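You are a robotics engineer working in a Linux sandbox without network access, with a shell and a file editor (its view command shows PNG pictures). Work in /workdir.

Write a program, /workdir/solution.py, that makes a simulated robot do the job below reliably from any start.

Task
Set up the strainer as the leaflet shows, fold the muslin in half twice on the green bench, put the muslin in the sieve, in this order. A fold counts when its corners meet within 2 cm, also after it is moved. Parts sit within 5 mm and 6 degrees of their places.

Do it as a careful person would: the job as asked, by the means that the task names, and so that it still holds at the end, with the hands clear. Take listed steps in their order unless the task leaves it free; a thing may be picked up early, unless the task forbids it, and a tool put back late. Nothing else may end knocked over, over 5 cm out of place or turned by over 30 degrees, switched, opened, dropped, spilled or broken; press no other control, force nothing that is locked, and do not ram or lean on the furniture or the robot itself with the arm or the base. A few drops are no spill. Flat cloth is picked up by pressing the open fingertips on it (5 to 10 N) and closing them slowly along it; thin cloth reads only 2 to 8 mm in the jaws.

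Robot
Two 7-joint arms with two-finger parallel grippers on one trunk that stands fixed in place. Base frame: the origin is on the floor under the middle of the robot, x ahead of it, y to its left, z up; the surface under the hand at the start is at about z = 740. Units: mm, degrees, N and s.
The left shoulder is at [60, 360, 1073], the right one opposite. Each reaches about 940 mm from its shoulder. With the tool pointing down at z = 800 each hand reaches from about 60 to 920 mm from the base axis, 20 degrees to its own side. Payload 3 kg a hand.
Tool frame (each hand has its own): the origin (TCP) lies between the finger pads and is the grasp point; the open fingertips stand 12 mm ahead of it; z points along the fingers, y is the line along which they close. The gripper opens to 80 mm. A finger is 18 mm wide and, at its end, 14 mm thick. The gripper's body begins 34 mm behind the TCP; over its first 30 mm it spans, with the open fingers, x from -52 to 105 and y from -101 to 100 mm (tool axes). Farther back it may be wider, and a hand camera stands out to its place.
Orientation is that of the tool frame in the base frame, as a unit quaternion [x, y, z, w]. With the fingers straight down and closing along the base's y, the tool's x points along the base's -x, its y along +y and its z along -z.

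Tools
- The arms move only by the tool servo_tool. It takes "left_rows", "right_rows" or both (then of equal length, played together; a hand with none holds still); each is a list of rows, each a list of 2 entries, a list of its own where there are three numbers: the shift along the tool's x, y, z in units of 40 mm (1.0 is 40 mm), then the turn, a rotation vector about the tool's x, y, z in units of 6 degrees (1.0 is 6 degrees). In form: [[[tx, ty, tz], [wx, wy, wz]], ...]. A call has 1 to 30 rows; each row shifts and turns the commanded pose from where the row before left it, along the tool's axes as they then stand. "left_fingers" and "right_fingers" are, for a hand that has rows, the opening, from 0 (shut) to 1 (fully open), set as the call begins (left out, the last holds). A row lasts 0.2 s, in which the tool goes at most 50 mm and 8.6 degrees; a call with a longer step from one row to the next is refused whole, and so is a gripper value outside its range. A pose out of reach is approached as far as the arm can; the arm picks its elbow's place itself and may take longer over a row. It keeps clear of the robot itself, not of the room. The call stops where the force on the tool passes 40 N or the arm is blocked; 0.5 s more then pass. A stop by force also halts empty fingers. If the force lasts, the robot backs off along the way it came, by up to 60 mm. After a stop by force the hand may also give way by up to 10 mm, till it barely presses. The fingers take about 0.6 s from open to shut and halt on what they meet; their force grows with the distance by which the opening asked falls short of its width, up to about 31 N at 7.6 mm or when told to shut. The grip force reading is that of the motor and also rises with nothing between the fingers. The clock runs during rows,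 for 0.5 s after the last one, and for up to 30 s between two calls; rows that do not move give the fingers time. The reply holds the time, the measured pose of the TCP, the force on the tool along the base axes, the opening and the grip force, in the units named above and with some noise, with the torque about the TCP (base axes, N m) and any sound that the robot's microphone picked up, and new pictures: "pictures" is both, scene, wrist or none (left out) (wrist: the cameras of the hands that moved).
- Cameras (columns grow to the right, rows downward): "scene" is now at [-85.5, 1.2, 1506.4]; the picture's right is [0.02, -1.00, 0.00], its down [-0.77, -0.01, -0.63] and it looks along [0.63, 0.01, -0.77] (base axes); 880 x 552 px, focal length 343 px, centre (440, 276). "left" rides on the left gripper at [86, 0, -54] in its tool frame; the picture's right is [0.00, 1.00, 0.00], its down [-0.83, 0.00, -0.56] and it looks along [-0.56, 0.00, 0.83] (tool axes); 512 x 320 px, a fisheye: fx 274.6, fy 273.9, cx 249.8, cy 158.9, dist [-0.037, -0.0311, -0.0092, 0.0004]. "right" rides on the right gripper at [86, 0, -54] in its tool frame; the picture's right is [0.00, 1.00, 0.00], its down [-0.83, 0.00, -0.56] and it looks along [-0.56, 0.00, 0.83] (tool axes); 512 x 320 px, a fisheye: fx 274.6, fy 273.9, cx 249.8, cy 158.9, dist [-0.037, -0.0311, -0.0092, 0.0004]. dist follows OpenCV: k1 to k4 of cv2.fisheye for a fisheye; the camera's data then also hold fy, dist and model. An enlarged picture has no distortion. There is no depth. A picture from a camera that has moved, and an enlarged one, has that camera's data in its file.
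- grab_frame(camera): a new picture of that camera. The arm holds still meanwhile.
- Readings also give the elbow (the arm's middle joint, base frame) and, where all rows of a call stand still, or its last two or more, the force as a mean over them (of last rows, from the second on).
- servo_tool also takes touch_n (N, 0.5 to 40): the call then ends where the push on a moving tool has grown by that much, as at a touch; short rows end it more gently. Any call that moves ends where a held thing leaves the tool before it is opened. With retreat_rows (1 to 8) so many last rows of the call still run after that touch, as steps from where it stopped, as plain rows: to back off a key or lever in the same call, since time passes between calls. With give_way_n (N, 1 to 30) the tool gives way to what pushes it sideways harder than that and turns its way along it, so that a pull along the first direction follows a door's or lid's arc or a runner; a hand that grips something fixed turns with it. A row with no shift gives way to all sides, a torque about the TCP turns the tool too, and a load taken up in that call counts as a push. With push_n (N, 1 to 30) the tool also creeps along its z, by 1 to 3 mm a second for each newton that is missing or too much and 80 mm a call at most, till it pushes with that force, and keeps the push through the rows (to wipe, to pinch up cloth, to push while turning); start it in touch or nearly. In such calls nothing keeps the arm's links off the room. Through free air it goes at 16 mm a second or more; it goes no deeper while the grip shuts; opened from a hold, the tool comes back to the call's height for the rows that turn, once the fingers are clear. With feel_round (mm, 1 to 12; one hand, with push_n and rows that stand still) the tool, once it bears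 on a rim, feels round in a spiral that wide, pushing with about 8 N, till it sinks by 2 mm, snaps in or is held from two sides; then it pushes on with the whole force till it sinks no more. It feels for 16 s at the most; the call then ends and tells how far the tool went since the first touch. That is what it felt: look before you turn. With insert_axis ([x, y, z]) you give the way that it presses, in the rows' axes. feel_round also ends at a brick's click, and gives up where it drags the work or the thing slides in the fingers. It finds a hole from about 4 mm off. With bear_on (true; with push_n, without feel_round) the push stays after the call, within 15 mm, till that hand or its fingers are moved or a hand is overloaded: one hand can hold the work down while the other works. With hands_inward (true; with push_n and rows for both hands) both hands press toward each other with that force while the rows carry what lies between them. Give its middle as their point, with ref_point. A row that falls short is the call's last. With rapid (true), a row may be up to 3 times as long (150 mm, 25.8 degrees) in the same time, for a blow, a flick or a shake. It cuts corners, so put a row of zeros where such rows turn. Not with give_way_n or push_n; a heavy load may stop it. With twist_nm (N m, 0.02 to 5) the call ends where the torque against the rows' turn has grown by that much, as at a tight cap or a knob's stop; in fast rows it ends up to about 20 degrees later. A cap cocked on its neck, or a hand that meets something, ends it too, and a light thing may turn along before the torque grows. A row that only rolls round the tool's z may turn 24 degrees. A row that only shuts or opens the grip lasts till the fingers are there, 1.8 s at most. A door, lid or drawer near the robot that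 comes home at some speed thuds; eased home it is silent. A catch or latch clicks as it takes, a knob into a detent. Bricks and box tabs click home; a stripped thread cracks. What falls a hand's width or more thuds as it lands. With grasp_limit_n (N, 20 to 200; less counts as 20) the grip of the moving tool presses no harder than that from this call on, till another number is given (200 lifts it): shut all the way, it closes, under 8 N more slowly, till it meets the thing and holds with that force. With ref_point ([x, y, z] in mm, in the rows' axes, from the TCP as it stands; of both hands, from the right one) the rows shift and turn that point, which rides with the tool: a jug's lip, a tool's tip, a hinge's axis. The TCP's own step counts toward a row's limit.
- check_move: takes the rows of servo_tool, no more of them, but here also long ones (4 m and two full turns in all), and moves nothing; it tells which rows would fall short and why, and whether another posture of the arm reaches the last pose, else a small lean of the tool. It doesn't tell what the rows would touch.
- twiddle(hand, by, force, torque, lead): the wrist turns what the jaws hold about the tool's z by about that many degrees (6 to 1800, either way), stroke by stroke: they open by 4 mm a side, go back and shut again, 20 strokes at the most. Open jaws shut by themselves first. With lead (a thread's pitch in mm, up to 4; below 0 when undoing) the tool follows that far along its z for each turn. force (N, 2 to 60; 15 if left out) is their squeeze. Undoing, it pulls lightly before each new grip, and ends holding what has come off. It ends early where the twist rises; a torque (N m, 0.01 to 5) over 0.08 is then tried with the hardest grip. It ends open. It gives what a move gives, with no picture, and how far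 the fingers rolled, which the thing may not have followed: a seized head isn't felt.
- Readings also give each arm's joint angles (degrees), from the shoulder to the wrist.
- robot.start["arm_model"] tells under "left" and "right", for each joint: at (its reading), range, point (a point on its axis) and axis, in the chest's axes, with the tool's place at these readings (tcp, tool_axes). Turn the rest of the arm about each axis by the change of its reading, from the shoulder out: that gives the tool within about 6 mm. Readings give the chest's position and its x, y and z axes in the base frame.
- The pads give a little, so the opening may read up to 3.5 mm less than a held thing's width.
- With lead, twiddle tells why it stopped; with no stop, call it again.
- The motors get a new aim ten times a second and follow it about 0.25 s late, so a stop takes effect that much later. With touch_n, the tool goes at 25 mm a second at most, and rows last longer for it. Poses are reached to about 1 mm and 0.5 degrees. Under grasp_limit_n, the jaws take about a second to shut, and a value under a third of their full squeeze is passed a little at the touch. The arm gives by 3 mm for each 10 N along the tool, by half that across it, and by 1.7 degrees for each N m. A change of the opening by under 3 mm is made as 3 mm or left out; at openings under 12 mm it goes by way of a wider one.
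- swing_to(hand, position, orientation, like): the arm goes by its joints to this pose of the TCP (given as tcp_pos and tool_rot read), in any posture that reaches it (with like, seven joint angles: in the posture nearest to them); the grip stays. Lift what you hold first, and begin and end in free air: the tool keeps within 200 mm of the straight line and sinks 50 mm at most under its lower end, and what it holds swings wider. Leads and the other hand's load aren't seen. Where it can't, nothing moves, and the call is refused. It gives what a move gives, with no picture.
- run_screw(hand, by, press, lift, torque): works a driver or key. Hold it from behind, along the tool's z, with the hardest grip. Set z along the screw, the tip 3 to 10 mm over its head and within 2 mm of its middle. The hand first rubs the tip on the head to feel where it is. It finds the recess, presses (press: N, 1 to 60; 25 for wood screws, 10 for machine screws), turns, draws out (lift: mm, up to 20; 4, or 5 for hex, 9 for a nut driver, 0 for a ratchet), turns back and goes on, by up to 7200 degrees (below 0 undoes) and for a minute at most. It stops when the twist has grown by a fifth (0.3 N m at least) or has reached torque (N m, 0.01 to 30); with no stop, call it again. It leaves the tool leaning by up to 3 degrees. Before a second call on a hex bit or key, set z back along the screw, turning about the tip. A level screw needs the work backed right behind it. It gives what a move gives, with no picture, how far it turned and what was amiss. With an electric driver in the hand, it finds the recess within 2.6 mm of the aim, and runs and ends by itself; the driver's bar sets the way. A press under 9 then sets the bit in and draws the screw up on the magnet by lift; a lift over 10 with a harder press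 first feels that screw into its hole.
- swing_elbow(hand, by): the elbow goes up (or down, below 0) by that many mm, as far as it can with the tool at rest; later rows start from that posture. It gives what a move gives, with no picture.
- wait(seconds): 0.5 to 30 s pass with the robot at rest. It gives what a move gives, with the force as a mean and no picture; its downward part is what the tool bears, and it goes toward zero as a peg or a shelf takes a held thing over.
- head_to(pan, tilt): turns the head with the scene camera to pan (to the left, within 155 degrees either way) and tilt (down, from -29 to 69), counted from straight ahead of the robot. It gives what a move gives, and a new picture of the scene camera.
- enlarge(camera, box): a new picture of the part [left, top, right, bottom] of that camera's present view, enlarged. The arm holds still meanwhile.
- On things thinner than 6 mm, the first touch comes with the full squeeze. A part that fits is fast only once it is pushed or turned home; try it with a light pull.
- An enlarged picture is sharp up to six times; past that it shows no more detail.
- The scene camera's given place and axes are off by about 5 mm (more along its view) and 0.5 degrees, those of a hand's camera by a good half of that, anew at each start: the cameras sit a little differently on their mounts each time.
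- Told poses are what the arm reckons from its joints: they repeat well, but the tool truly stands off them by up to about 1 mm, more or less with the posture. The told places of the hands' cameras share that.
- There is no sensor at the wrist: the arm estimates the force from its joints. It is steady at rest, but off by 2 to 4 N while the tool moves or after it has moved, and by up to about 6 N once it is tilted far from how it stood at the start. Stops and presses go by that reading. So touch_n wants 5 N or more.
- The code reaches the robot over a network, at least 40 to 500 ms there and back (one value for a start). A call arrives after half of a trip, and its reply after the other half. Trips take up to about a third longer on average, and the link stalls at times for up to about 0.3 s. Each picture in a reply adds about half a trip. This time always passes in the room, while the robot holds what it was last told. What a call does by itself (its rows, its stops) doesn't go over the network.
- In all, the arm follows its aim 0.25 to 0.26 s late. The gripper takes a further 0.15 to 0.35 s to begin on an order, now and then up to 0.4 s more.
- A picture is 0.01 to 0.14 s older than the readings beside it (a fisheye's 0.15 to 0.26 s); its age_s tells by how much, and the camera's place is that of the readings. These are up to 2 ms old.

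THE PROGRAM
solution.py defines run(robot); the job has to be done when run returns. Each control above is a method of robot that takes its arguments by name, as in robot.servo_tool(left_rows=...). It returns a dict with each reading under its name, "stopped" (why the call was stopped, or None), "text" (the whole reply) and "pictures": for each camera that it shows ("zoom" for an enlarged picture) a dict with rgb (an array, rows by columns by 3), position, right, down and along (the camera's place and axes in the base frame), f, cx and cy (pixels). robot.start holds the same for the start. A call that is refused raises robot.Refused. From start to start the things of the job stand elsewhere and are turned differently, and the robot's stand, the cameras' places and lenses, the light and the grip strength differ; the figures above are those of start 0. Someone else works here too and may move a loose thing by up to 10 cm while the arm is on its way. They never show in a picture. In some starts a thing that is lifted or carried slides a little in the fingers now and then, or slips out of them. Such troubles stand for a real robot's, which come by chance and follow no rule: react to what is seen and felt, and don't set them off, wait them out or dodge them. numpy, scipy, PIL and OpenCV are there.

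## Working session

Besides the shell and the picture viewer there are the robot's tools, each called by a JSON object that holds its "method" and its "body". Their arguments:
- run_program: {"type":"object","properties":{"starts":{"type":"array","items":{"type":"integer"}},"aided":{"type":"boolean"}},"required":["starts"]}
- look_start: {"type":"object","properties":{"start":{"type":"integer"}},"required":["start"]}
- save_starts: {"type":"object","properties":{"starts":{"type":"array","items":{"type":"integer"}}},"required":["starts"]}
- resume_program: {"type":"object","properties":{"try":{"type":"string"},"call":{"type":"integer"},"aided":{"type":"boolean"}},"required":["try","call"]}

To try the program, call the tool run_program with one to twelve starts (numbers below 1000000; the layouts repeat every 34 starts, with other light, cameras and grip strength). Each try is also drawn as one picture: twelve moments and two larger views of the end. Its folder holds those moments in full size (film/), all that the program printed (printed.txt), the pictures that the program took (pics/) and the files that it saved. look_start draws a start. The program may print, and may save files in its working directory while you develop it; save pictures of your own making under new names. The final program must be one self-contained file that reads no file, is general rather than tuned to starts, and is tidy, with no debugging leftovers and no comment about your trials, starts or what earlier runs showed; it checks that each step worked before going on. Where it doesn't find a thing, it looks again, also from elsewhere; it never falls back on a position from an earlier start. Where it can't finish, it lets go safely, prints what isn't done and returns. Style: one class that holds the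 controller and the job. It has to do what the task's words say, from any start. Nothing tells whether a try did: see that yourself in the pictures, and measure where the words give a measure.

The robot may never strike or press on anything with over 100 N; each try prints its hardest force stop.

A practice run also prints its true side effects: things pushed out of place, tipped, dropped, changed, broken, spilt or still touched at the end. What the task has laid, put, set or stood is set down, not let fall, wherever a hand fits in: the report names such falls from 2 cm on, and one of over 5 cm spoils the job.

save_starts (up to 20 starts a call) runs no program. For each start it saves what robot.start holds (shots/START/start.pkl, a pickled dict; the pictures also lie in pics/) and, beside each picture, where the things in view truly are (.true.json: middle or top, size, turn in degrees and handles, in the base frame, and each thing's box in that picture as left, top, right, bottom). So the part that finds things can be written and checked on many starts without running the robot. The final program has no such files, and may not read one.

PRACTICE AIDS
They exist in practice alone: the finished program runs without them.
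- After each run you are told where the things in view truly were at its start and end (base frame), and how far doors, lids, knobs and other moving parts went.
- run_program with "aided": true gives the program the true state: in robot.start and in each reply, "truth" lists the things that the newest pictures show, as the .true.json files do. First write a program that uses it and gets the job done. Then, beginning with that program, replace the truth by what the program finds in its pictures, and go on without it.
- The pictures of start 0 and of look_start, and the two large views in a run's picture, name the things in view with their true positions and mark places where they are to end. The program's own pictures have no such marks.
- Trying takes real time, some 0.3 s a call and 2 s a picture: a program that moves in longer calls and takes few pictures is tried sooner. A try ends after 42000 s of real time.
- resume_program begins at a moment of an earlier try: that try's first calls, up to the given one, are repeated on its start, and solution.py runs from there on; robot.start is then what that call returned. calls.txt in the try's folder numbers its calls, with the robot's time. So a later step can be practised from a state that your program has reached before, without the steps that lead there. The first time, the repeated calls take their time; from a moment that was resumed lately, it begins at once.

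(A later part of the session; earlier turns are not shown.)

```bash
cd /workdir && cat src/15_cloth_vision.py src/20_room.py
```

```text
def cloth_region(view, grid, allowed, seed, front=0.0):
    """The cells joined to the seed that look like it.

    Paper and plastic are bluer than muslin; the floor before the bench's front is darker.
    """
    logs = np.log(cv2.GaussianBlur(rgb_at(view, grid), (0, 0), 0.8) + 4)
    blueness = logs[..., 2] - logs[..., 0]
    near = np.linalg.norm(grid - grid[seed], axis=2) < 50
    pale = allowed & (colours_at(view, grid) != GREEN)
    pale &= (grid[..., 0] > front) | (logs[..., 0] > np.median(logs[near & pale, 0]) - 0.3)
    paper = ndimage.binary_opening(pale & (blueness > np.median(blueness[near & pale]) + 0.05), iterations=3)
    pieces, _ = ndimage.label(ndimage.binary_opening(pale & ~paper, iterations=2))
    return ndimage.binary_fill_holes((pieces == pieces[seed]) & (pieces > 0))


def four_corners(points):
    """The largest quadrilateral among the points: near left, near right, far right, far left."""
    hull = points[cv2.convexHull(np.float32(points[:, :2]), returnPoints=False)[:, 0]]
    chords = hull[None] - hull[:, None]
    areas = np.cross(chords[:, :, None], chords[:, None])[..., 2]
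    i, j = np.unravel_index(np.ptp(areas, axis=2).argmax(), areas.shape[:2])
    corners = hull[[i, areas[i, j].argmin(), j, areas[i, j].argmax()]]
    return max((np.roll(corners, k, 0) for k in range(4)), key=lambda corners: (corners * SQUARE).sum())


def oblong(middle, size, yaw=0.0):
    return place(frame(level(middle), turn(UP * yaw)), SQUARE * [*size, 0])


def yaw_of(corners, size=(1, 1)):
    """The turn of the oblong of this size that fits the corners best."""
    model = SQUARE * [*size, 0]
    return bearing([(model * corners).sum(), np.cross(model, corners)[:, 2].sum()])


def misshape(corners, size):
    """How far the corners lie from those of an oblong of this size."""
    return np.linalg.norm(corners - oblong(corners.mean(0), size, yaw_of(corners, size)), axis=1).max()


# ---------------------------------------------------------------- room for the hands

MAP_LOW, MAP_HIGH, MAP_CELL = (0, -1100), (1300, 1100), 4.0
TALL = BENCH + 270               # what is not recognised counts as high as the leaflet
REACH = 786.0                    # from the shoulder to the wrist, seen from above
WRIST_RANGE = 150.0
PARKED = {hand: tool_pose([300, 640 * SIDE[hand], 1120], -20 * SIDE[hand]) for hand in HANDS}
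PARKED_JOINTS = [-49, -33, 0, 144, 0, 69, -69]


def lattice(xs, ys, zs, pitch=12):
    axes = [np.linspace(a, b, int(np.ceil(abs(b - a) / pitch)) + 1) for a, b in (xs, ys, zs)]
    return np.array(list(product(*axes)))


# The undersides of the gripper's body, its camera and the wrist, in the tool's frame.
BODY = np.vstack([lattice((-52, 52), (-101, 101), (-34, -34)),
                  lattice((52, 108), (-28, 28), (-34, -34)),
                  lattice((-85, 85), (-85, 85), (-140, -140), 24)])


def fingertips(opening):
    return np.vstack([lattice((-9, 9), (s * opening / 2, s * (opening / 2 + 14)), (TIP, TIP), 7)
                      for s in (-1, 1)])


def underside(shape):
    low, high = shape["boxes"][:, 0].min(0), shape["boxes"][:, 1].max(0)
    return lattice((low[0], high[0]), (low[1], high[1]), (low[2], low[2]))


def map_cells(points):
    cells = np.round((points[..., :2] - MAP_LOW) / MAP_CELL).astype(int)
    last = (np.subtract(MAP_HIGH, MAP_LOW) / MAP_CELL).astype(int) - 1
    return tuple(np.moveaxis(np.clip(cells, 0, last), -1, 0))


def headroom(heights, points):
    """The least height of the points over what lies under them."""
    return (points[:, 2] - heights[map_cells(points)]).min()


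def wrist_turn(hand, pose):
    """About how far the last joint stands from the middle of its range."""
    return wrap(tool_yaw(pose) - bearing(pose[:3, 3] - shoulder(hand)) + 45 * SIDE[hand])


def stretch_of(hand, pose):
    return span(place(pose, [0, 0, -200]), shoulder(hand))


def crowding(hand, pose):
    """By how much the wrist is nearer to the shoulder than the elbow can fold."""
    drop = shoulder(hand)[2] - place(pose, [0, 0, -200])[2]
    return 88 + np.sqrt(max(232 ** 2 - drop ** 2, 0)) - stretch_of(hand, pose)


def in_reach(hand, pose, reach=REACH):
    return (crowding(hand, pose) <= 0 and stretch_of(hand, pose) <= reach
            and span(place(pose, [0, 0, -200]), shoulder(hand) * [1, -1, 1]) > 235
            and abs(wrist_turn(hand, pose)) < WRIST_RANGE)


def leaned_in(hand, pose, most=25.0, reach=REACH - 25):
    """The pose with the wrist tipped toward the shoulder, or away, as far as the reach calls for."""
    lean = np.clip(np.array([stretch_of(hand, pose) - reach, crowding(hand, pose) + 5]) / 3.3, 0, most)
    toward = unit(level(shoulder(hand) - pose[:3, 3], 0))
    return frame(pose[:3, 3], turn(np.cross(UP, toward) * (lean[0] - lean[1])) @ pose[:3, :3])


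def sweep(hand, start, goal, bow=0, pace=150):
    """Poses from start to goal, turning the way that the wrist allows, bowed toward the robot."""
    azimuths = [bearing(pose[:3, 3] - shoulder(hand)) for pose in (start, goal)]
    yaw = wrist_turn(hand, goal) - wrist_turn(hand, start) + azimuths[1] - azimuths[0]
    unturned = frame(goal[:3, 3], turn(-UP * yaw) @ goal[:3, :3])
    length = max(np.linalg.norm(goal[:3, 3] - start[:3, 3]) + 2 * abs(bow), 4.6 * abs(yaw))
    poses = []
    for share in np.linspace(0, 1, int(length / pace) + 2):
        pose, bulge = between(start, unturned, share), np.sin(np.pi * share)
        pose = frame(pose[:3, 3] - [min(bow * bulge, max(pose[0, 3] - 330, 0)), 0, 0],
                     turn(UP * yaw * share) @ pose[:3, :3])
        outward = unit(level(pose[:3, 3] - shoulder(hand), 0))
        poses.append(shifted(pose, outward * np.clip(350 - stretch_of(hand, pose), 0, 160 * bulge)))
    return poses


def symmetries(shape):
    return [frame(0, turn(UP * yaw)) for yaw in range(0, 360, 180 if shape is BEARER else 90)]


def off_by(thing, pose):
    """How far the ends of a part lie from where they would at this pose."""
    marks = np.array([(120, 0, 0), (-120, 0, 0), (0, 120, 0), (0, -120, 0)])[:len(symmetries(thing["shape"]))]
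    return min(np.linalg.norm(place(relative(pose, thing["pose"] @ same), marks) - marks, axis=1).max()
               for same in symmetries(thing["shape"]))


def grips_of(shape):
    """Ways to grip a part, the best first: the tool in the part's frame as it comes and as it holds.

    Jaws that come rolled, to keep clear of something, turn the part square to them as they shut.
    Only grips marked exact are good for fitting the part.
    """
    if shape is BEARER:
        spots = [((-x, 0, 0), abs(x - 62) / 40, x in (62, 75)) for x in (62, 75, 30, 0, 100, -40, -80)]
        spots += [((x, 0, 14), 4, False) for x in (-130, 130)]
        rolls = [(0, 0), (0, 4), (12, 4), (-12, 4), (18, 4), (-18, 4), (24, 6), (-24, 6)]
    else:
        spots = [((0, y, 21), 0, True) for y in (SIEVE_WALL, -SIEVE_WALL)]
        rolls = [(0, 0)]
    grips = []
    for (spot, cost, exact), (roll, rise) in product(spots, rolls):
        back = frame([0, 0, -rise])
        grips.append({"come": tool_pose(spot, 0, (0, roll, 0)) @ back, "hold": tool_pose(spot) @ back,
                      "cost": cost + abs(roll) / 8 + rise / 8, "exact": exact, "roll": roll})
    return sorted(grips, key=lambda grip: grip["cost"])


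BEARER.update(name="bearer", rest=BENCH + BLOCK / 2, width=BAR, play=4.8,
              grips=grips_of(BEARER), underside=underside(BEARER))
SIEVE.update(name="sieve", rest=BENCH, width=9.0, play=3.8,
             grips=grips_of(SIEVE), underside=underside(SIEVE))


# ---------------------------------------------------------------- handling cloth

def tip_pose(point, height, yaw, lean=(0, 0, 0)):
    """A tool pose given by the place of the fingertips and their height over the bench."""
    return tool_pose(level(point, BENCH + height), yaw, lean) @ frame([0, 0, -TIP])


def hand_pair(middle, height, yaw=0.0, lean=(0, 0, 0)):
    """Both hands back to back at the ends of a crease, the left one toward the heading yaw."""
    arm = heading(yaw) * (CLOTH / 2 - 21)
    return {"left": tip_pose(middle + arm, height, yaw - 180, lean),
            "right": tip_pose(middle - arm, height, yaw, lean)}


def in_step(stations):
    return {hand: [station[hand] for station in stations] for hand in stations[0]}


def scoop_pose(spot, ahead, height, tilt, opening=0.0):
    """Jaws tipped toward the robot, given by the tip of the nearer pad as counted from a spot."""
    return tip_pose(spot + ahead * AHEAD, height, 90, -tilt * AHEAD) @ frame([0, -opening / 2, 0])


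def laying_arc(top, bottom):
    """Shares of the way and heights by which hanging cloth is laid down trailing."""
    angles = np.linspace(0, np.pi / 2, 10)
    return list(zip(0.75 * np.sin(angles) + angles / (2 * np.pi), bottom + (top - bottom) * np.cos(angles)))


class StrainerJob:
    """The controller of both arms and the job that it does with them."""

    def __init__(self, robot):
        self.robot = robot
        self.readings = dict(robot.start)
        self.mounts = {camera: np.zeros(6) for camera in MOUNT}
        self.bench_tints = {}
        self.overview = None
        self.area = None
        self.front = None
        self.tub = self.sieve = None
        self.bearers = []
        self.cloth_map = self.tall_map = None
        self.cloth = None
        self.folds = 0
        self.open_side = None
        self.load = None

    # ------------------------------------------------------------ moving

    def pose(self, hand):
        axes = Rotation.from_quat(self.readings[hand + "_tool_rot"]).as_matrix()
        return frame(self.readings[hand + "_tcp_pos"], axes)

    def opening(self, hand):
        return self.readings[hand + "_opening"]

    def servo(self, **arguments):
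        """One call of the arms. Tells whether it ended at a touch; any other stop is an error."""
        reply = self.robot.servo_tool(**arguments)
        self.readings.update(reply)
        touched = "touch_n" in arguments and "asked" in (reply["stopped"] or "")
        if reply["stopped"] and not touched:
            raise RuntimeError(reply["stopped"])
        return touched

    def move(self, paths, step=49, opening=None, settle=0, **options):
        """Lead the hands, in step, through their poses by at most step mm a row."""
        paths = {hand: [self.pose(hand), *np.reshape(path, (-1, 4, 4))]
                 for hand, path in paths.items()}
        rows = {hand: [] for hand in paths}
        for leg in range(1, max(map(len, paths.values()))):
            ends = {hand: (path + [path[-1]] * leg)[leg - 1:leg + 1] for hand, path in paths.items()}
            count = int(max(max(np.linalg.norm(b[:3, 3] - a[:3, 3]) / step,
                                np.linalg.norm(turn_vector(relative(a, b))) / 8.4)
                            for a, b in ends.values())) + 1
            for hand, (a, b) in ends.items():
                rows[hand] += [between(a, b, (i + 1) / count) for i in range(count)]
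        rows = {hand: rows_through([paths[hand][0], *poses] + poses[-1:] * settle)
                for hand, poses in rows.items()}
        for first in range(0, max(map(len, rows.values())), 30):
            arguments = {hand + "_rows": rows[hand][first:first + 30] for hand in rows}
            if opening is not None and first == 0:
                arguments.update({hand + "_fingers": opening / 80 for hand in rows})
            if self.servo(**arguments, **options):
                return True
        if any(span(path[-1][:3, 3], self.pose(hand)[:3, 3]) > 12 for hand, path in paths.items()):
            raise RuntimeError("an arm fell short of its goal")
        return False

    def set_fingers(self, hands, opening, rows=4, **options):
        for hand in hands:
            options.update({hand + "_rows": [STILL] * rows, hand + "_fingers": opening / 80})
        self.servo(**options)

    def shift(self, hands, by, **options):
        return self.move({hand: shifted(self.pose(hand), by) for hand in hands}, **options)

    def route(self, hand, goal, heights, load=(), margin=40):
        """Poses that take a hand and the points of its load over everything, the lowest way."""
        points = np.vstack([BODY, fingertips(self.opening(hand)), np.reshape(load, (-1, 3))])
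        routes = []
        for bow in (0, -70, 70, 140, 210) if len(load) else (0,):
            poses = sweep(hand, self.pose(hand), goal, bow, 32 if len(load) else 37)
            levels = [pose[2, 3] + max(margin - headroom(heights, place(pose, points)), 0)
                      for pose in poses]
            levels = ndimage.maximum_filter1d(levels, 3)
            apart = np.abs(np.arange(len(poses)) - np.arange(len(poses))[:, None])
            levels = (levels - 30 * apart).max(1)
            routes.append((levels.max() + abs(bow) / 7, list(map(at_height, poses, levels))))
        return min(routes, key=lambda route: route[0])[1] + [goal]

    def travel(self, goals, **options):
        heights = self.heights(24)
        goals = {hand: goal for hand, goal in goals.items()
                 if not np.allclose(place(goal, BODY), place(self.pose(hand), BODY), atol=3)
                 or options}
        if goals:
            self.move({hand: self.route(hand, goal, heights) for hand, goal in goals.items()},
                      **options)

    def can_follow(self, hand, poses):
        """Whether the arm could go through these poses from where it is."""
        poses = [self.pose(hand), *poses]
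        path = poses[:1] + [pose for a, b in zip(poses, poses[1:]) for pose in sweep(hand, a, b, 0, 220)[1:]]
        return "every row" in self.robot.check_move(**{hand + "_rows": rows_through(path)[:30]})["text"]

    def park(self, hands=HANDS):
        """Take the arms, elbows included, out of the way and out of the head's view."""
        self.travel({hand: PARKED[hand] for hand in hands})
        for hand in hands:
            if np.abs(np.subtract(self.readings[hand + "_joint angles"], PARKED_JOINTS)).max() > 25:
                self.readings.update(self.robot.swing_to(
                    hand=hand, position=PARKED[hand][:3, 3].tolist(), like=PARKED_JOINTS,
                    orientation=Rotation.from_matrix(PARKED[hand][:3, :3]).as_quat().tolist()))

    def joint_places(self, hand):
        model = self.robot.start["arm_model"][hand]
        pose = frame(self.readings["chest position"], np.transpose(self.readings["chest axes"]))
        places = []
        for point, axis, zero, angle in zip(model["point"], model["axis"], model["at"],
                                            self.readings[hand + "_joint angles"]):
            places.append(place(pose, point))
            pose = pose @ frame(point, turn(unit(axis) * (angle - zero))) @ frame(np.negative(point))
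        return places

    # ------------------------------------------------------------ looking

    def arms_mask(self, view):
        """The pixels of the head's view that the arms may cover."""
        mask = np.zeros(view["colours"].shape, np.uint8)
        ball = unit(list(product((-1, 0, 1), repeat=3)))
        eye = camera_pose(view)
        for hand in HANDS:
            tool = self.pose(hand)
            joints = [level(shoulder(hand)), *self.joint_places(hand), place(tool, [0, 0, -240])]
            clouds = [np.vstack([a + 115 * ball, b + 115 * ball]) for a, b in zip(joints, joints[1:])]
            for cloud in clouds + [place(tool, np.vstack([BODY, fingertips(80)]))]:
                cloud = cloud[(cloud - eye[:3, 3]) @ eye[:3, 2] > 20]
                if len(cloud):
                    cv2.fillConvexPoly(mask, cv2.convexHull(np.int32(project(view, cloud)).T.copy()), 1)
        return mask > 0

    def view_of(self, camera, picture):
        """A picture with its camera's place and the colour of each pixel."""
        smooth = cv2.GaussianBlur(np.float32(picture["rgb"]), (0, 0), 0.7)
        logs = np.log(smooth + 4)
        tint = logs[..., ::2] - logs[..., 1:2]
        green = (tint.sum(2) < -0.35) & (tint[..., 0] < -0.1) & (tint[..., 1] < -0.05)
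        if green.mean() > 0.02:
            self.bench_tints[camera] = np.median(tint[green], 0)
        if camera not in self.bench_tints:
            raise RuntimeError("the green bench is not in view")
        tint -= self.bench_tints[camera]
        colours = TINT_COLOURS[((TINTS ** 2).sum(1) - 2 * tint @ TINTS.T).argmin(2)]
        colours[smooth.max(2) < 14] = UNSEEN
        axes = Rotation.from_matrix(np.transpose([picture[k] for k in ("right", "down", "along")]))
        view = dict(picture, camera=camera, mount=self.mounts[camera], hand=[], smooth=smooth,
                    told=frame(picture["position"], axes.as_matrix()), colours=colours)
        if camera in HANDS:
            view["hand"] = [part(hand_shape(self.opening(camera)), self.pose(camera))]
        else:
            colours[self.arms_mask(view) & ndimage.binary_opening(colours == CREAM, iterations=2)] = UNSEEN
        return view

    def look(self, camera):
        return self.view_of(camera, self.robot.grab_frame(camera=camera)["pictures"][camera])

    def zoom(self, low, high):
        """The head's enlarged view of a rectangle of the bench and what stands on it."""
        corners = list(product(*zip(low[:2], high[:2]), (BENCH, BENCH + 90)))
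        columns, rows = project(self.overview, corners)
        height, width = self.overview["colours"].shape
        box = np.clip([columns.min(), rows.min(), columns.max(), rows.max()], 0, [width, height] * 2)
        reply = self.robot.enlarge(camera="scene", box=box.astype(int).tolist())
        return self.view_of("scene", reply["pictures"]["zoom"])

    def zoom_on(self, point, radius):
        return self.zoom(point - radius, point + radius)

    def things(self, *without):
        return [thing for thing in (self.tub, self.sieve, *self.bearers)
                if thing is not None and not any(thing is other for other in without)]

    def heights(self, margin, *without, cloth=True):
        """A map of the top of everything, each thing widened by the margin."""
        heights = np.full(self.tall_map.shape, BENCH, np.float32)
        if cloth:
            heights[self.cloth_map] += 30
        heights[self.tall_map] = TALL
        for hand in HANDS:
            cv2.circle(heights, np.int32(map_cells(shoulder(hand))[::-1]), int(100 / MAP_CELL), TALL, -1)
        for thing in self.things(*without):
            for box in thing["shape"]["boxes"]:
                corners = place(thing["pose"], list(product(*box.T)))
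                layer = np.zeros_like(heights)
                cv2.fillConvexPoly(layer, cv2.convexHull(np.int32(map_cells(corners)[::-1]).T.copy()),
                                   corners[:, 2].max())
                heights = np.maximum(heights, layer)
        size = 2 * round(margin / MAP_CELL) + 1
        return cv2.dilate(heights, cv2.getStructuringElement(cv2.MORPH_ELLIPSE, (size, size)))

    def find_bench(self):
        grid = ground_grid(MAP_LOW, MAP_HIGH, MAP_CELL)
        green = ndimage.binary_opening(colours_at(self.overview, grid) == GREEN, iterations=4)
        pieces, _ = ndimage.label(green)
        points = grid[green & (np.bincount(pieces.ravel())[pieces] > 0.15 * green.sum())]
        if not len(points):
            raise RuntimeError("the green bench is not in view")
        self.area = np.percentile(points[:, :2], [0.5, 99.5], axis=0)

    def search(self, view, shape, z, count, known):
        """Up to count parts of this shape that rest at height z and are not known yet."""
        found = [part(shape, pose) for pose in likely_poses(view, shape, z, self.area, known, count + 2)]
        for thing in found:
            fit([view], [thing], known)
        found.sort(key=lambda thing: -thing["match"])
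        return [thing for thing in found[:count] if thing["match"] > 0.55]

    def face_notches(self, views):
        """Of the tub's two pairs of walls, settle on the one that shows the notches."""
        options = [part(TUB, self.tub["pose"] @ frame(0, turn(UP * yaw))) for yaw in (0, 90)]
        for option in options:
            fit(views, [option], reaches=(3, 3))
        self.tub.update(max(options, key=lambda option: option["match"]))

    def track(self, view, thing):
        """Tells whether a part is still about where it was; keeps the finer pose if it has not moved."""
        before, marks = thing["pose"], thing["shape"]["edges"][:, 0]
        fit([view], [thing], self.things(thing), reaches=(8, 4, 3))
        if thing["match"] < 0.55 or np.abs(place(before, marks) - place(thing["pose"], marks)).max() < 3:
            thing["pose"] = before
        return thing["match"] >= 0.55

    def still_there(self, view, thing):
        if "seat" not in thing:
            return self.track(view, thing)
        thing["pose"] = self.tub["pose"] @ thing["seat"]
        return filled(view, thing, self.things(thing)) > 0.7

    def survey(self):
        """Find everything anew, with the arms out of the head's view."""
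        if self.tall_map is not None:
            self.park()
        view = self.zoom(*self.area)
        if self.tub is None or not self.track(view, self.tub):
            found = self.search(view, TUB, BENCH, 1, [])
            if not found:
                raise RuntimeError("the tub is not to be seen")
            former, self.tub = self.tub, found[0]
            self.face_notches([view])
            if former and former["pose"][:3, 0] @ self.tub["pose"][:3, 0] < 0:
                self.tub["pose"] = self.tub["pose"] @ frame(0, turn(UP * 180))
        if self.sieve and not self.still_there(view, self.sieve):
            self.sieve = None
        self.bearers = [bearer for bearer in self.bearers if self.still_there(view, bearer)]
        if self.sieve is None:
            self.sieve = next(iter(self.search(view, SIEVE, SIEVE["rest"], 1, self.things())), None)
        if len(self.bearers) < len(NOTCHES):
            self.bearers += self.search(view, BEARER, BEARER["rest"], len(NOTCHES) - len(self.bearers),
                                        self.things())
        self.map_the_rest(view)
        return view

    def map_the_rest(self, view):
        """Split what covers the bench besides the parts into the muslin and things to keep off."""
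        grid = ground_grid(MAP_LOW, MAP_HIGH, MAP_CELL)
        colours = colours_at(view, grid)
        rest = ((grid[..., :2] > self.area[0] + 10) & (grid[..., :2] < self.area[1] - 10)).all(2)
        rest &= (colours != GREEN) & (colours != UNSEEN)
        rest[rest] = np.isinf(cast(view, grid[rest], self.things())[0])
        rest = ndimage.binary_opening(rest, iterations=3)
        pale = rest & (colours == CREAM)
        depth = ndimage.distance_transform_edt(pale) * MAP_CELL
        self.cloth_map = np.zeros_like(rest)
        if depth.max() > 28:
            seed = tuple(np.argwhere(depth > 28)[0])
            self.cloth_map = cloth_region(view, grid, rest, seed)
        if (grid[self.cloth_map, 0] > self.area[1, 0] - 30).any():
            self.cloth_map[:] = False
        self.tall_map = ndimage.binary_opening(rest & ~self.cloth_map, iterations=7)

    def look_down(self, hand, thing, turned, height=210):
        """The pose from which a hand's camera has a part in the middle of its view."""
        middle = place(thing["pose"], UP * thing["shape"]["boxes"][:, 1, 2].max())
        yaw = bearing(middle - shoulder(hand)) - 45 * SIDE[hand] + turned
        return leaned_in(hand, tool_pose(middle - 70 * heading(yaw) + UP * height, yaw))

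    def calibrate(self, view):
        """Learn how the cameras sit on their mounts from views of the same parts from all round."""
        views = [view]
        subjects = sorted((self.sieve, self.tub), key=lambda thing: -thing["pose"][1, 3])
        for turned in (-100, 0, 100):
            self.travel({hand: self.look_down(hand, thing, -turned * SIDE[hand])
                         for hand, thing in zip(HANDS, subjects)}, settle=2)
            views += [self.look(hand) for hand in HANDS]
        fit(views, self.things(), reaches=(30, 30, 20, 12), cameras=["scene"])
        self.face_notches(views)
        fit(views, self.things(), reaches=(10, 6, 4, 3, 3), cameras=MOUNT)
        self.find_bench()
        self.map_the_rest(view)
```

```bash
cd /workdir && cat src/30_strainer.py
```

```text
    # ------------------------------------------------------------ setting up the strainer

    def seats(self, shape):
        """Where parts of this shape belong on the tub; x runs along the bearers."""
        if shape is SIEVE:
            return [self.tub["pose"] @ frame([0, 0, NOTCH_FLOOR + BAR])]
        return [self.tub["pose"] @ frame([0, y, NOTCH_FLOOR + BAR / 2]) for y in NOTCHES]

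    def takings(self, thing, pose, hard, soft):
        """The ways in which a hand can get at a part that lies at this pose."""
        shape = thing["shape"]
        tips = fingertips(shape["width"] + 14)
        for hand, same, grip in product(HANDS, symmetries(shape), shape["grips"]):
            tool = pose @ same @ grip["come"]
            if (in_reach(hand, tool) and headroom(hard, place(tool, BODY)) > 3
                    and headroom(hard, place(tool, tips)) > 0):
                on_cloth = headroom(soft, place(tool, tips)) < 0
                yield dict(grip, hand=hand, same=same, thing=thing, tool=tool,
                           cost=grip["cost"] + 4 * on_cloth + abs(wrist_turn(hand, tool)) / 200 + stretch_of(hand, tool) / 400)

    def fittings(self, takings):
        """Of these ways to take a part, those after which the same hand can seat it, best first."""
        plans = []
        for taking in takings:
            hand, shape = taking["hand"], taking["thing"]["shape"]
            if not taking["exact"]:
                continue
            taken = [bearer for bearer in self.bearers if shape is BEARER and "seat" in bearer]
            free = [seat for seat in self.seats(shape) if all(off_by(b, seat) > 20 for b in taken)]
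            seat = max(free, key=lambda seat: span(seat[:3, 3], (0, 0)))
            for goal in (seat, seat @ frame(0, turn(UP * 180))):
                tool = leaned_in(hand, goal @ taking["hold"], 5, REACH)
                if in_reach(hand, tool, REACH + 10):
                    cost = (taking["cost"] + abs(wrist_turn(hand, tool)) / 200 + stretch_of(hand, tool) / 200
                            + 20 * self.tall_map[map_cells(place(tool, BODY))].mean() ** 0.3)
                    plans.append(dict(taking, cost=cost, end=tool, seat=relative(self.tub["pose"], goal)))
        return sorted(plans, key=lambda plan: plan["cost"])

    def relays(self, thing):
        """Ways to bring a part to a near free spot from which one hand can seat it."""
        shape, pose = thing["shape"], thing["pose"]
        hard, soft = self.heights(4, thing, cloth=False), self.heights(16, thing)
        roomy = self.heights(16, thing, cloth=False)
        takings = sorted(self.takings(thing, pose, hard, soft), key=lambda taking: taking["cost"])
        points = ground_grid(self.area[0] + 40, self.area[1] - 140, 25, shape["rest"]).reshape(-1, 3)
        points = sorted(points if takings else [], key=lambda point: span(point, pose[:3, 3]))
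        for point, yaw in product(points, (90, 0)):
            spot = frame(point, turn(UP * yaw))
            foot = place(spot, shape["underside"])
            if headroom(soft, foot) < -1 or (foot[:, :2] < self.area[0] + 20).any():
                continue
            if not self.fittings(taking for taking in self.takings(thing, spot, roomy, soft)
                                 if taking["cost"] < 3.5 and in_reach(taking["hand"], taking["tool"], REACH - 20)):
                continue
            plans = []
            for taking, same in product(takings, symmetries(shape)):
                hand, tool = taking["hand"], spot @ same @ taking["hold"]
                if in_reach(hand, tool) and headroom(roomy, place(tool, BODY)) > 3:
                    turned = abs(wrist_turn(hand, tool) - wrist_turn(hand, taking["tool"]))
                    plans.append(dict(taking, cost=taking["cost"] + turned / 100, end=tool, spot=spot @ same))
            yield from sorted(plans, key=lambda plan: plan["cost"])

    def first_feasible(self, plans):
        for plan in islice(plans, 25):
            stations = [shifted(plan[key], UP * z) for key in ("tool", "end") for z in (100, 0, 100)]
            if self.can_follow(plan["hand"], stations[:-1]):
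                return plan
        return None

    def see_again(self, hand, thing):
        """The part's pose as this hand's camera shows it, unless it has been moved meanwhile."""
        seen = dict(thing)
        fit([self.look(hand)], [seen], self.things(thing))
        if seen["match"] < 0.5 or span(seen["pose"][:3, 3], thing["pose"][:3, 3]) > 8:
            raise RuntimeError(f"the {thing['shape']['name']} is not where it was seen")
        return seen["pose"]

    def take(self, plan):
        """Look at the part once more from above, grip it and draw it clear."""
        hand, thing = plan["hand"], plan["thing"]
        shape = thing["shape"]
        thing["pose"] = thing["pose"] @ plan["same"]
        self.park([other for other in HANDS if other != hand])
        self.travel({hand: shifted(thing["pose"] @ plan["come"], UP * 130)}, opening=60, settle=2)
        thing["pose"] = self.see_again(hand, thing)
        tool = thing["pose"] @ plan["come"]
        self.move({hand: tool @ frame([0, 0, -38])}, opening=shape["width"] + 14, step=30, settle=1)
        self.see_again(hand, thing)
        if self.move({hand: tool}, touch_n=9):
            raise RuntimeError(f"the hand met something on its way to the {shape['name']}")
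        held = np.linalg.inv(plan["hold"])
        held[[0, 2], 3] = relative(self.pose(hand), thing["pose"])[[0, 2], 3]
        self.load = dict(plan, origin=thing["pose"], held=held, bias=np.eye(4))
        if plan["roll"]:
            self.set_fingers([hand], shape["width"] + 2)
            self.shift([hand], UP * 1.5)
        self.set_fingers([hand], 0)
        self.see_load()
        bias = relative(self.load["held"], held)
        if shape is BEARER and np.abs(bias[:3, 3]).max() < 4:
            self.load.update(held=held, bias=bias)
        foot = place(thing["pose"], shape["underside"])
        if ndimage.binary_dilation(self.cloth_map, iterations=6)[map_cells(foot)].any():
            cloth = ground_grid(MAP_LOW, MAP_HIGH, MAP_CELL)[self.cloth_map].mean(0)
            away = unit(level(tool[:3, 1] * (tool[:3, 1] @ (thing["pose"][:3, 3] - cloth)), 0))
            hard = self.heights(4, thing, cloth=False)
            points = np.vstack([foot, place(tool, BODY), place(tool, fingertips(shape["width"]))])
            slide = UP * 4
            while span(slide, (0, 0)) < 50 and headroom(hard, points + slide + 10 * away) > 0:
                slide = slide + 10 * away
            self.move({hand: [shifted(tool, UP * 4), shifted(tool, slide)]}, step=12)
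        self.shift([hand], UP * 25, step=15)

    def feel_load(self):
        hand, thing = self.load["hand"], self.load["thing"]
        if abs(self.opening(hand) - thing["shape"]["width"]) > 4:
            raise RuntimeError(f"the {thing['shape']['name']} is not square in the jaws")
        thing["pose"] = self.pose(hand) @ self.load["held"]

    def see_load(self, *also):
        """Measure how the part sits in the jaws, and with it the other parts named.

        The bias is what this close view got wrong when the part had just been gripped.
        """
        self.feel_load()
        hand, thing = self.load["hand"], self.load["thing"]
        seen = part(thing["shape"], thing["pose"] @ np.linalg.inv(self.load["bias"]), HELD)
        views = [self.look(hand)]
        if thing["shape"] is SIEVE or not self.load["exact"]:
            views.append(self.zoom_on(thing["pose"][:3, 3], 190))
        fit(views, [seen, *also], self.things(thing, *also))
        if seen["match"] < 0.3:
            raise RuntimeError(f"the {thing['shape']['name']} is not seen in the jaws")
        thing["pose"] = seen["pose"] @ self.load["bias"]
        self.load["held"] = relative(self.pose(hand), thing["pose"])

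    def tool_for(self, goal, above):
        """The tool's pose that holds the load this far above a goal."""
        tool = shifted(goal, UP * above) @ np.linalg.inv(self.load["held"])
        return leaned_in(self.load["hand"], tool, 5, REACH)

    def carry(self, goal, above):
        hand, thing = self.load["hand"], self.load["thing"]
        load = place(self.load["held"], thing["shape"]["underside"])
        path = self.route(hand, self.tool_for(goal, above), self.heights(12, thing), load, margin=22)
        self.move({hand: path}, settle=2)

    def release(self, hand, width):
        self.set_fingers([hand], width + 14)
        self.load = None
        clear = self.pose(hand) @ frame([0, 0, -40])
        self.move({hand: [clear, leaned_in(hand, shifted(clear, UP * 100))]}, step=30, settle=2)

    def set_down(self, goal):
        hand, thing = self.load["hand"], self.load["thing"]
        self.carry(goal, 25)
        self.see_load()
        self.move({hand: [self.tool_for(goal, 25), self.tool_for(goal, 8)]}, step=15)
        self.move({hand: self.tool_for(goal, -3)}, touch_n=6, step=3)
        thing["pose"] = goal
        self.release(hand, thing["shape"]["width"])

    def lower_onto(self, goal):
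        """Line the load up just over its seat and lower it till it touches."""
        hand = self.load["hand"]
        hover = self.tool_for(goal, 22)
        ends = place(self.load["held"], [(-120, 0, 0), (120, 0, 0)])
        for _ in range(3):
            self.move({hand: hover}, step=15)
            if np.abs(place(hover, ends) - place(self.pose(hand), ends))[:, :2].max() < 0.7:
                break
        path = [self.tool_for(goal, z) for z in (18, 15, 12, 11, 10, 9, 8, 7, 6, 4, 2, 0.5, -0.5)]
        if self.move({hand: path}, touch_n=5, settle=1):
            self.set_fingers([hand], 0, rows=1)

    def rub_in(self, goal, size):
        """Slide the load to and fro under a light push, then let it drop home and grip it again."""
        hand, width = self.load["hand"], self.load["thing"]["shape"]["width"]
        off = relative(goal, self.load["thing"]["pose"])
        square = goal @ np.linalg.inv(frame(level(off[:3, 3], 0), turn(UP * bearing(off[:3, 0]))))
        middle = square @ relative(goal, self.pose(hand))
        path = [shifted(middle, goal[:3, :3] @ [0.8 * size * np.sin(phase), size * np.sin(2 * phase), 0])
                for phase in np.linspace(0, 2 * np.pi, 25)]
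        self.move({hand: path}, push_n=5)
        self.set_fingers([hand], width + 4, rows=2)
        self.set_fingers([hand], 0, rows=3)

    def seat(self):
        hand, thing, seat = self.load["hand"], self.load["thing"], self.load["seat"]
        self.carry(self.tub["pose"] @ seat, 45)
        self.see_load(self.tub)
        if self.tub["match"] < 0.4:
            raise RuntimeError("the tub is not where it was seen")
        self.lower_onto(self.tub["pose"] @ seat)
        for size in (2.0, 2.6, 3.4, 4.5):
            self.see_load(self.tub)
            goal = self.tub["pose"] @ seat
            if thing["shape"] is SIEVE and off_by(thing, goal) > size:
                self.lower_onto(goal)
            elif off_by(thing, goal) > 5:
                self.rub_in(goal, size)
            else:
                break
        self.release(hand, thing["shape"]["width"])
        self.confirm_seat(hand, thing, seat)

    def confirm_seat(self, hand, thing, seat):
        """Look from the hand and from the head whether the part that was let go sits on its seat."""
        views = [self.look(hand)]
        self.park()
        views.append(self.zoom_on(self.tub["pose"][:3, 3], 190))
        seen = part(thing["shape"], thing["pose"], FREE)
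        fit(views, [seen, self.tub], self.things(thing, self.tub))
        thing["pose"] = seen["pose"]
        if seen["match"] > 0.55 and off_by(thing, self.tub["pose"] @ seat) < thing["shape"]["play"]:
            thing["seat"] = seat

    def build_step(self):
        """Make the next move toward the finished strainer. Tells whether it already stands."""
        self.survey()
        if len(self.bearers) < len(NOTCHES) or self.sieve is None:
            raise RuntimeError("a part of the strainer is not to be seen")
        loose = [bearer for bearer in self.bearers if "seat" not in bearer] or [self.sieve]
        if "seat" in self.sieve:
            return True
        takings = [taking for thing in loose for taking in self.takings(
            thing, thing["pose"], self.heights(4, thing, cloth=False), self.heights(16, thing))]
        options = map(self.first_feasible, [self.fittings(takings), *map(self.relays, loose)])
        plan = next(filter(None, options), None)
        if plan is None:
            raise RuntimeError("no hand can get at the next part")
        self.take(plan)
        if "seat" in plan:
            self.seat()
        else:
            self.set_down(plan["spot"])
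        return False
```

```bash
cd /workdir && cat src/40_muslin.py src/90_job.py
```

```text
    # ------------------------------------------------------------ the muslin

    def feel_front(self):
        """Find the bench's front edge with a light touch of the fingers."""
        start = tip_pose((self.area[0, 0] - 18, 0), -12, 0)
        self.travel({"right": shifted(start, UP * 60)}, opening=0)
        self.move({"right": start}, step=20)
        if not self.shift(["right"], [50, 0, 0], step=3, touch_n=5):
            raise RuntimeError("the bench's edge was not felt")
        self.front = self.pose("right")[0, 3] + 9
        self.move({"right": [start, shifted(start, UP * 80)]})
        return True

    def see_cloth(self):
        """The corners of the muslin's outline, from the head."""
        self.survey()
        if not self.cloth_map.any():
            raise RuntimeError("the muslin is not to be seen")
        depth = ndimage.distance_transform_edt(self.cloth_map)
        inside = ground_grid(MAP_LOW, MAP_HIGH, MAP_CELL)[self.cloth_map]
        low, high = inside.min(0) - 60, inside.max(0) + 60
        view = self.zoom(low, high)
        grid = ground_grid(low, high, 1.5, BENCH + 2)
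        in_sight = np.isinf(cast(view, grid.reshape(-1, 3), self.things())[0]).reshape(grid.shape[:2])
        seed = tuple(((inside[depth[self.cloth_map].argmax()] - low)[:2] / 1.5).astype(int))
        region = cloth_region(view, grid, in_sight, seed, self.front)
        if not region.any():
            raise RuntimeError("the muslin is not to be seen")
        self.cloth = {"points": grid[region], "area": region.sum() * 1.5 ** 2,
                      "inner": grid[np.round(ndimage.distance_transform_edt(region)) == 12],
                      "outer": grid[(np.round(ndimage.distance_transform_edt(~region)) == 14)
                                    & (colours_at(view, grid) == GREEN) & (grid[..., 0] > self.front)]}
        return four_corners(grid[region] - UP * 2)

    def come_to_cloth(self, goals, opening):
        """Bring the hands close over their goals and see that the muslin lies as it did."""
        self.travel({hand: shifted(goal, UP * 90) for hand, goal in goals.items()}, opening=opening)
        self.move({hand: shifted(goal, UP * 25) for hand, goal in goals.items()}, step=30, settle=1)
        for hand in goals:
            view = self.look(hand)
            for ring, wrong in (("inner", GREEN), ("outer", CREAM)):
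                points = self.cloth[ring]
                points = points[np.linalg.norm(points - goals[hand][:3, 3], axis=1) < 130]
                points = points[np.isinf(cast(view, points, view["hand"])[0])]
                low, high = (colours_at(view, points + UP * z) for z in (0, 25))
                if ((low == wrong) & (high == wrong)).sum() > 0.35 * (low != UNSEEN).sum() + 10:
                    raise RuntimeError("the muslin is not where it was seen")

    def feel_cloth(self, hands, least=1.0):
        if any(not least < self.opening(hand) < 14 for hand in hands):
            raise RuntimeError("the muslin is not in the jaws as it should be")

    def work_place(self):
        """The middle of the free part of the bench where the muslin is folded."""
        tub = place(self.tub["pose"], SQUARE * 250)
        return np.array([self.front + 178, max(tub[:, 1].max() + 265, 0), BENCH])

    def drag_poses(self, hand, start, end):
        """Poses in which shut fingertips have room to go from start to end."""
        heights = self.heights(12, cloth=False)
        for lean, yaw in product((0, 15), (60, 30, 0, 90, -30, 120, -60, 150)):
            poses = [leaned_in(hand, tool_pose(point, -yaw * SIDE[hand], heading(120) * lean))
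                     @ frame([0, 0, -TIP]) for point in np.linspace(start, end, 4)]
            if all(in_reach(hand, pose) and headroom(heights, place(pose, BODY)) > 5 for pose in poses):
                return poses
        return None

    def pull_corners(self, corners, chosen):
        """Press a fingertip on each chosen corner and slide it to its place in the open square."""
        goals = oblong(self.work_place(), (CLOTH - 31, CLOTH - 31))
        paths = {}
        for hand, k in zip(HANDS, chosen):
            inward = unit(unit(corners[k - 1] - corners[k]) + unit(corners[k - 3] - corners[k]))
            paths[hand] = self.drag_poses(hand, corners[k] + 22 * inward, goals[k])
        paths = {hand: path for hand, path in paths.items() if path}
        if not paths:
            raise RuntimeError("there is no room at these corners of the muslin")
        self.come_to_cloth({hand: path[0] for hand, path in paths.items()}, 0)
        self.move({hand: shifted(path[0], UP * 5) for hand, path in paths.items()}, step=12)
        self.set_fingers(paths, 0, push_n=5)
        self.move({hand: shifted(path[-1], UP * (self.pose(hand)[2, 3] - path[0][2, 3]))
                   for hand, path in paths.items()}, step=8, push_n=5)
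        self.shift(paths, UP * 90, step=25)

    def spread(self):
        """Draw the muslin out till it lies open and square at the work place; gives its corners."""
        for chosen in [(0, 1)] + [(3, 1), (0, 2)] * 4:
            corners = self.see_cloth()
            if (misshape(corners, (CLOTH, CLOTH)) < 9 and abs(yaw_of(corners)) < 8
                    and span(corners.mean(0), self.work_place()) < 20):
                return corners
            self.pull_corners(corners, chosen)
        raise RuntimeError("the muslin does not lie flat")

    def fold_once(self, corners):
        """Pinch the muslin up by its middle line and lay it down doubled, one end over the edge."""
        middle, yaw = corners.mean(0), bearing(corners[2:].mean(0) - corners[:2].mean(0))
        along, across, _ = ((self.cloth["points"] - middle) @ turn(UP * yaw)).T
        bulge = along[np.abs(across) < 20].mean()
        middle = middle + bulge * heading(yaw)
        self.travel(hand_pair(middle, 200, 60) | {"left": tip_pose(middle + [200, 200, 0], 200, -120)})
        self.come_to_cloth(hand_pair(middle, 0, yaw), 56)
        self.move(hand_pair(middle, 6, yaw), step=12)
        self.set_fingers(HANDS, 56, rows=6, push_n=8)
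        self.set_fingers(HANDS, 0, push_n=8)
        self.set_fingers(HANDS, 0, rows=2)
        self.feel_cloth(HANDS)
        left = heading(90)
        end = np.array([self.front - 28 + (CLOTH + bulge) / 2, self.work_place()[1] + 58, 0])
        self.move(in_step([hand_pair(middle, 165, yaw), hand_pair(end - 200 * left, 165)]), step=20)
        self.move(in_step([hand_pair(end - 200 * (1 - share) * left, height, 0, 13.6 * share * left)
                           for share, height in laying_arc(148, 10)]), step=15)
        self.move(in_step([hand_pair(end, 10, 0, 15 * left)] * 4 + [hand_pair(end + 60 * left, 16, 0, 15 * left)]),
                  opening=40, step=10)
        self.shift(HANDS, UP * 130, step=25)

    def scoop(self, spot):
        """Take all layers that overhang the bench's front at this spot; gives the hand's tilt."""
        above = scoop_pose(spot, -40, 20, 10, 56)
        self.come_to_cloth({"right": above}, 56)
        for tilt, dip in ((45, 26), (38, 23), (31, 20), (24, 18)):
            way = [scoop_pose(spot, *step, tilt, 56) for step in ((-40, 25), (-40, -dip), (-4, -dip))]
            if self.can_follow("right", way):
                break
        else:
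            raise RuntimeError("there is no room for the hand before the bench")
        self.move({"right": way}, step=18)
        self.move({"right": scoop_pose(spot, -4, 0, tilt, 56)}, step=6)
        for opening in (44, 32, 20):
            self.move({"right": scoop_pose(spot, -4, 1, tilt, opening)}, opening=opening, settle=1)
        self.move({"right": scoop_pose(spot, -2, 4, tilt)}, opening=0, settle=4)
        self.feel_cloth(["right"])
        return tilt

    def fold_again(self, corners):
        """Take the overhanging end over to the far end, so low that its curl keeps the corners up."""
        spot = level((self.front, corners[1, 1] + 70))
        skew = np.clip(0.2 * (corners[[1, 2], 0].sum() - corners[[0, 3], 0].sum()), -8, 8)
        way = corners[2] - (self.front - corners[1, 0] + 3) * AHEAD + 70 * heading(90 + skew) - spot
        tilt = self.scoop(spot)
        flip = [(0.03, 20, -0.55 * tilt), (0.09, 40, -5), (0.2, 60, 10), (0.36, 70, 15), (0.55, 70, 15),
                (0.75, 58, 15), (0.92, 34, 15), (1, 12, 15)]
        self.move({"right": [tip_pose(spot + share * way, height, 90 + share * skew, lean * AHEAD)
                             for share, height, lean in flip]}, step=15)
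        self.set_fingers(["right"], 40, rows=5)
        self.shift(["right"], UP * 130, step=25)
        self.open_side = -90.0

    def push_round(self, middle, stop):
        """Push the packet from behind with the fingers' flanks, curving toward the robot, till x is stop."""
        course = self.open_side
        behind = 5 - ((self.cloth["points"] - middle) @ heading(course)).min()
        path = [tip_pose(middle - (behind + 18) * heading(course), 2, course)]
        while path[-1][0, 3] > stop + 2.5:
            path.append(tip_pose(middle - (CLOTH / 4) * heading(course), 2, course))
            course += np.clip(wrap(177 - course), -2.5, 2.5)
            middle = middle + 5 * heading(course)
        self.come_to_cloth({"left": path[0]}, 80)
        self.move({"left": path[1::2] + path[-1:]}, step=13)
        self.open_side = course
        self.move({"left": [shifted(path[-1], [15, 0, z]) for z in (0, 120)]})

    def push_to_edge(self):
        """Bring the packet's open side over the bench's front; gives the place of its four corners."""
        stop = self.front + CLOTH / 2 - 27
        for attempt in range(5):
            corners = self.see_cloth()
            self.open_side += wrap(yaw_of(corners) - self.open_side, 90)
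            short = corners[1, 0] - (self.front - 20)
            if abs(wrap(180 - self.open_side)) < 20:
                if short < 8:
                    return corners[1]
                if attempt and short < 30:
                    stop -= short
            self.push_round(corners.mean(0), stop)
        raise RuntimeError("the folded muslin does not come to the bench's edge")

    def way_into_sieve(self):
        """Poses that draw the hanging packet in over a wall of the sieve, so that it trails."""
        mesh = place(self.sieve["pose"], UP * MESH)
        heights = self.heights(10, self.sieve)
        ways = []
        for yaw, side in product(bearing(self.sieve["pose"][:3, 0]) + np.arange(0, 360, 90), (90, -90)):
            course = heading(yaw + side)
            way = [tip_pose(mesh + ahead * course - 38 * heading(yaw), mesh[2] - BENCH + height, yaw, lean * course)
                   for ahead, height, lean in ((-160, 155, 0), (-90, 145, 0), (-50, 125, 4), (-15, 90, 8),
                                               (10, 50, 8), (27, 22, 8), (46, 14, 8))]
            if all(in_reach("right", pose, REACH + 10) for pose in way):
                cramped = min(headroom(heights, place(pose, BODY)) for pose in way) < 0
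                ways.append((1000 * cramped + span(way[0][:3, 3], (self.front, 0))
                             + abs(wrist_turn("right", way[0])) / 2, way))
        if not ways:
            raise RuntimeError("the sieve is out of reach")
        return min(ways, key=lambda way: way[0])[1]

    def lay_in_sieve(self, corner):
        """Take the packet by its open side, next to its four corners, and lay it on the mesh."""
        way = self.way_into_sieve()
        spot = level((self.front, corner[1] + 34))
        tilt = self.scoop(spot)
        self.move({"right": [scoop_pose(spot, ahead, height, tilt * share) for ahead, height, share
                             in ((15, 40, 0.3), (60, 110, 0), (100, 170, 0), (100, 245, 0))]}, step=15)
        self.feel_cloth(["right"])
        self.move({"right": self.route("right", way[0], self.heights(0), lattice((-100, 20), (0, 0), (150, 150)), 10)},
                  step=25, settle=2)
        self.move({"right": way[1:]}, step=15)
        self.set_fingers(["right"], 36, rows=5)
        self.shift(["right"], UP * 130, step=15)

    def muslin_step(self):
        """Make the next move with the muslin. Tells whether it then lies in the sieve."""
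        corners = self.see_cloth()
        if self.folds == 2 and misshape(corners, (CLOTH / 2, CLOTH / 2)) < 25:
            self.lay_in_sieve(self.push_to_edge())
            return True
        if self.folds == 1 and misshape(corners, (CLOTH, CLOTH / 2)) < 20:
            self.fold_again(corners)
            self.folds = 2
        else:
            self.folds = 0
            self.fold_once(self.spread())
            self.folds = 1
        return False

    # ------------------------------------------------------------ the whole job

    def get_bearings(self):
        self.move({hand: [at_height(self.pose(hand), 1120), PARKED[hand]] for hand in HANDS})
        self.overview = self.look("scene")
        self.find_bench()
        self.calibrate(self.survey())
        return True

    def let_go(self):
        """Set down what is still held, open the fingers and raise the hands."""
        if self.load and self.opening(self.load["hand"]) > 4:
            hand, origin = self.load["hand"], self.load["origin"]
            try:
                if span(self.pose(hand)[:3, 3], self.tool_for(origin, 0)[:3, 3]) > 15:
                    self.carry(origin, 25)
                self.move({hand: self.tool_for(origin, -3)}, touch_n=6)
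            except RuntimeError as error:
                print(f"While setting a part down: {error}")
            self.release(hand, self.opening(hand))
        self.load = None
        low = [hand for hand in HANDS if self.pose(hand)[2, 3] < BENCH + 150]
        if low:
            self.shift(low, UP * 70, step=20)

    def repeat(self, step, rounds):
        """Run a step until it reports its work as done, recovering from what goes wrong."""
        for _ in range(rounds):
            try:
                if step():
                    return
            except (RuntimeError, self.robot.Refused) as error:
                print(f"Trying again: {error}")
                self.let_go()
        raise RuntimeError("it did not work in the tries allowed")

    def run(self):
        stages = [("find the things", self.get_bearings, 3),
                  ("set up the strainer", self.build_step, 24),
                  ("find the bench's edge", self.feel_front, 2),
                  ("fold the muslin and lay it in the sieve", self.muslin_step, 6)]
        try:
            while stages:
                self.repeat(*stages[0][1:])
                stages.pop(0)
            self.park()
        except (RuntimeError, self.robot.Refused) as error:
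            print(f"Stopped: {error}. Not done: {'; '.join(stage[0] for stage in stages)}.")


def run(robot):
    StrainerJob(robot).run()
```

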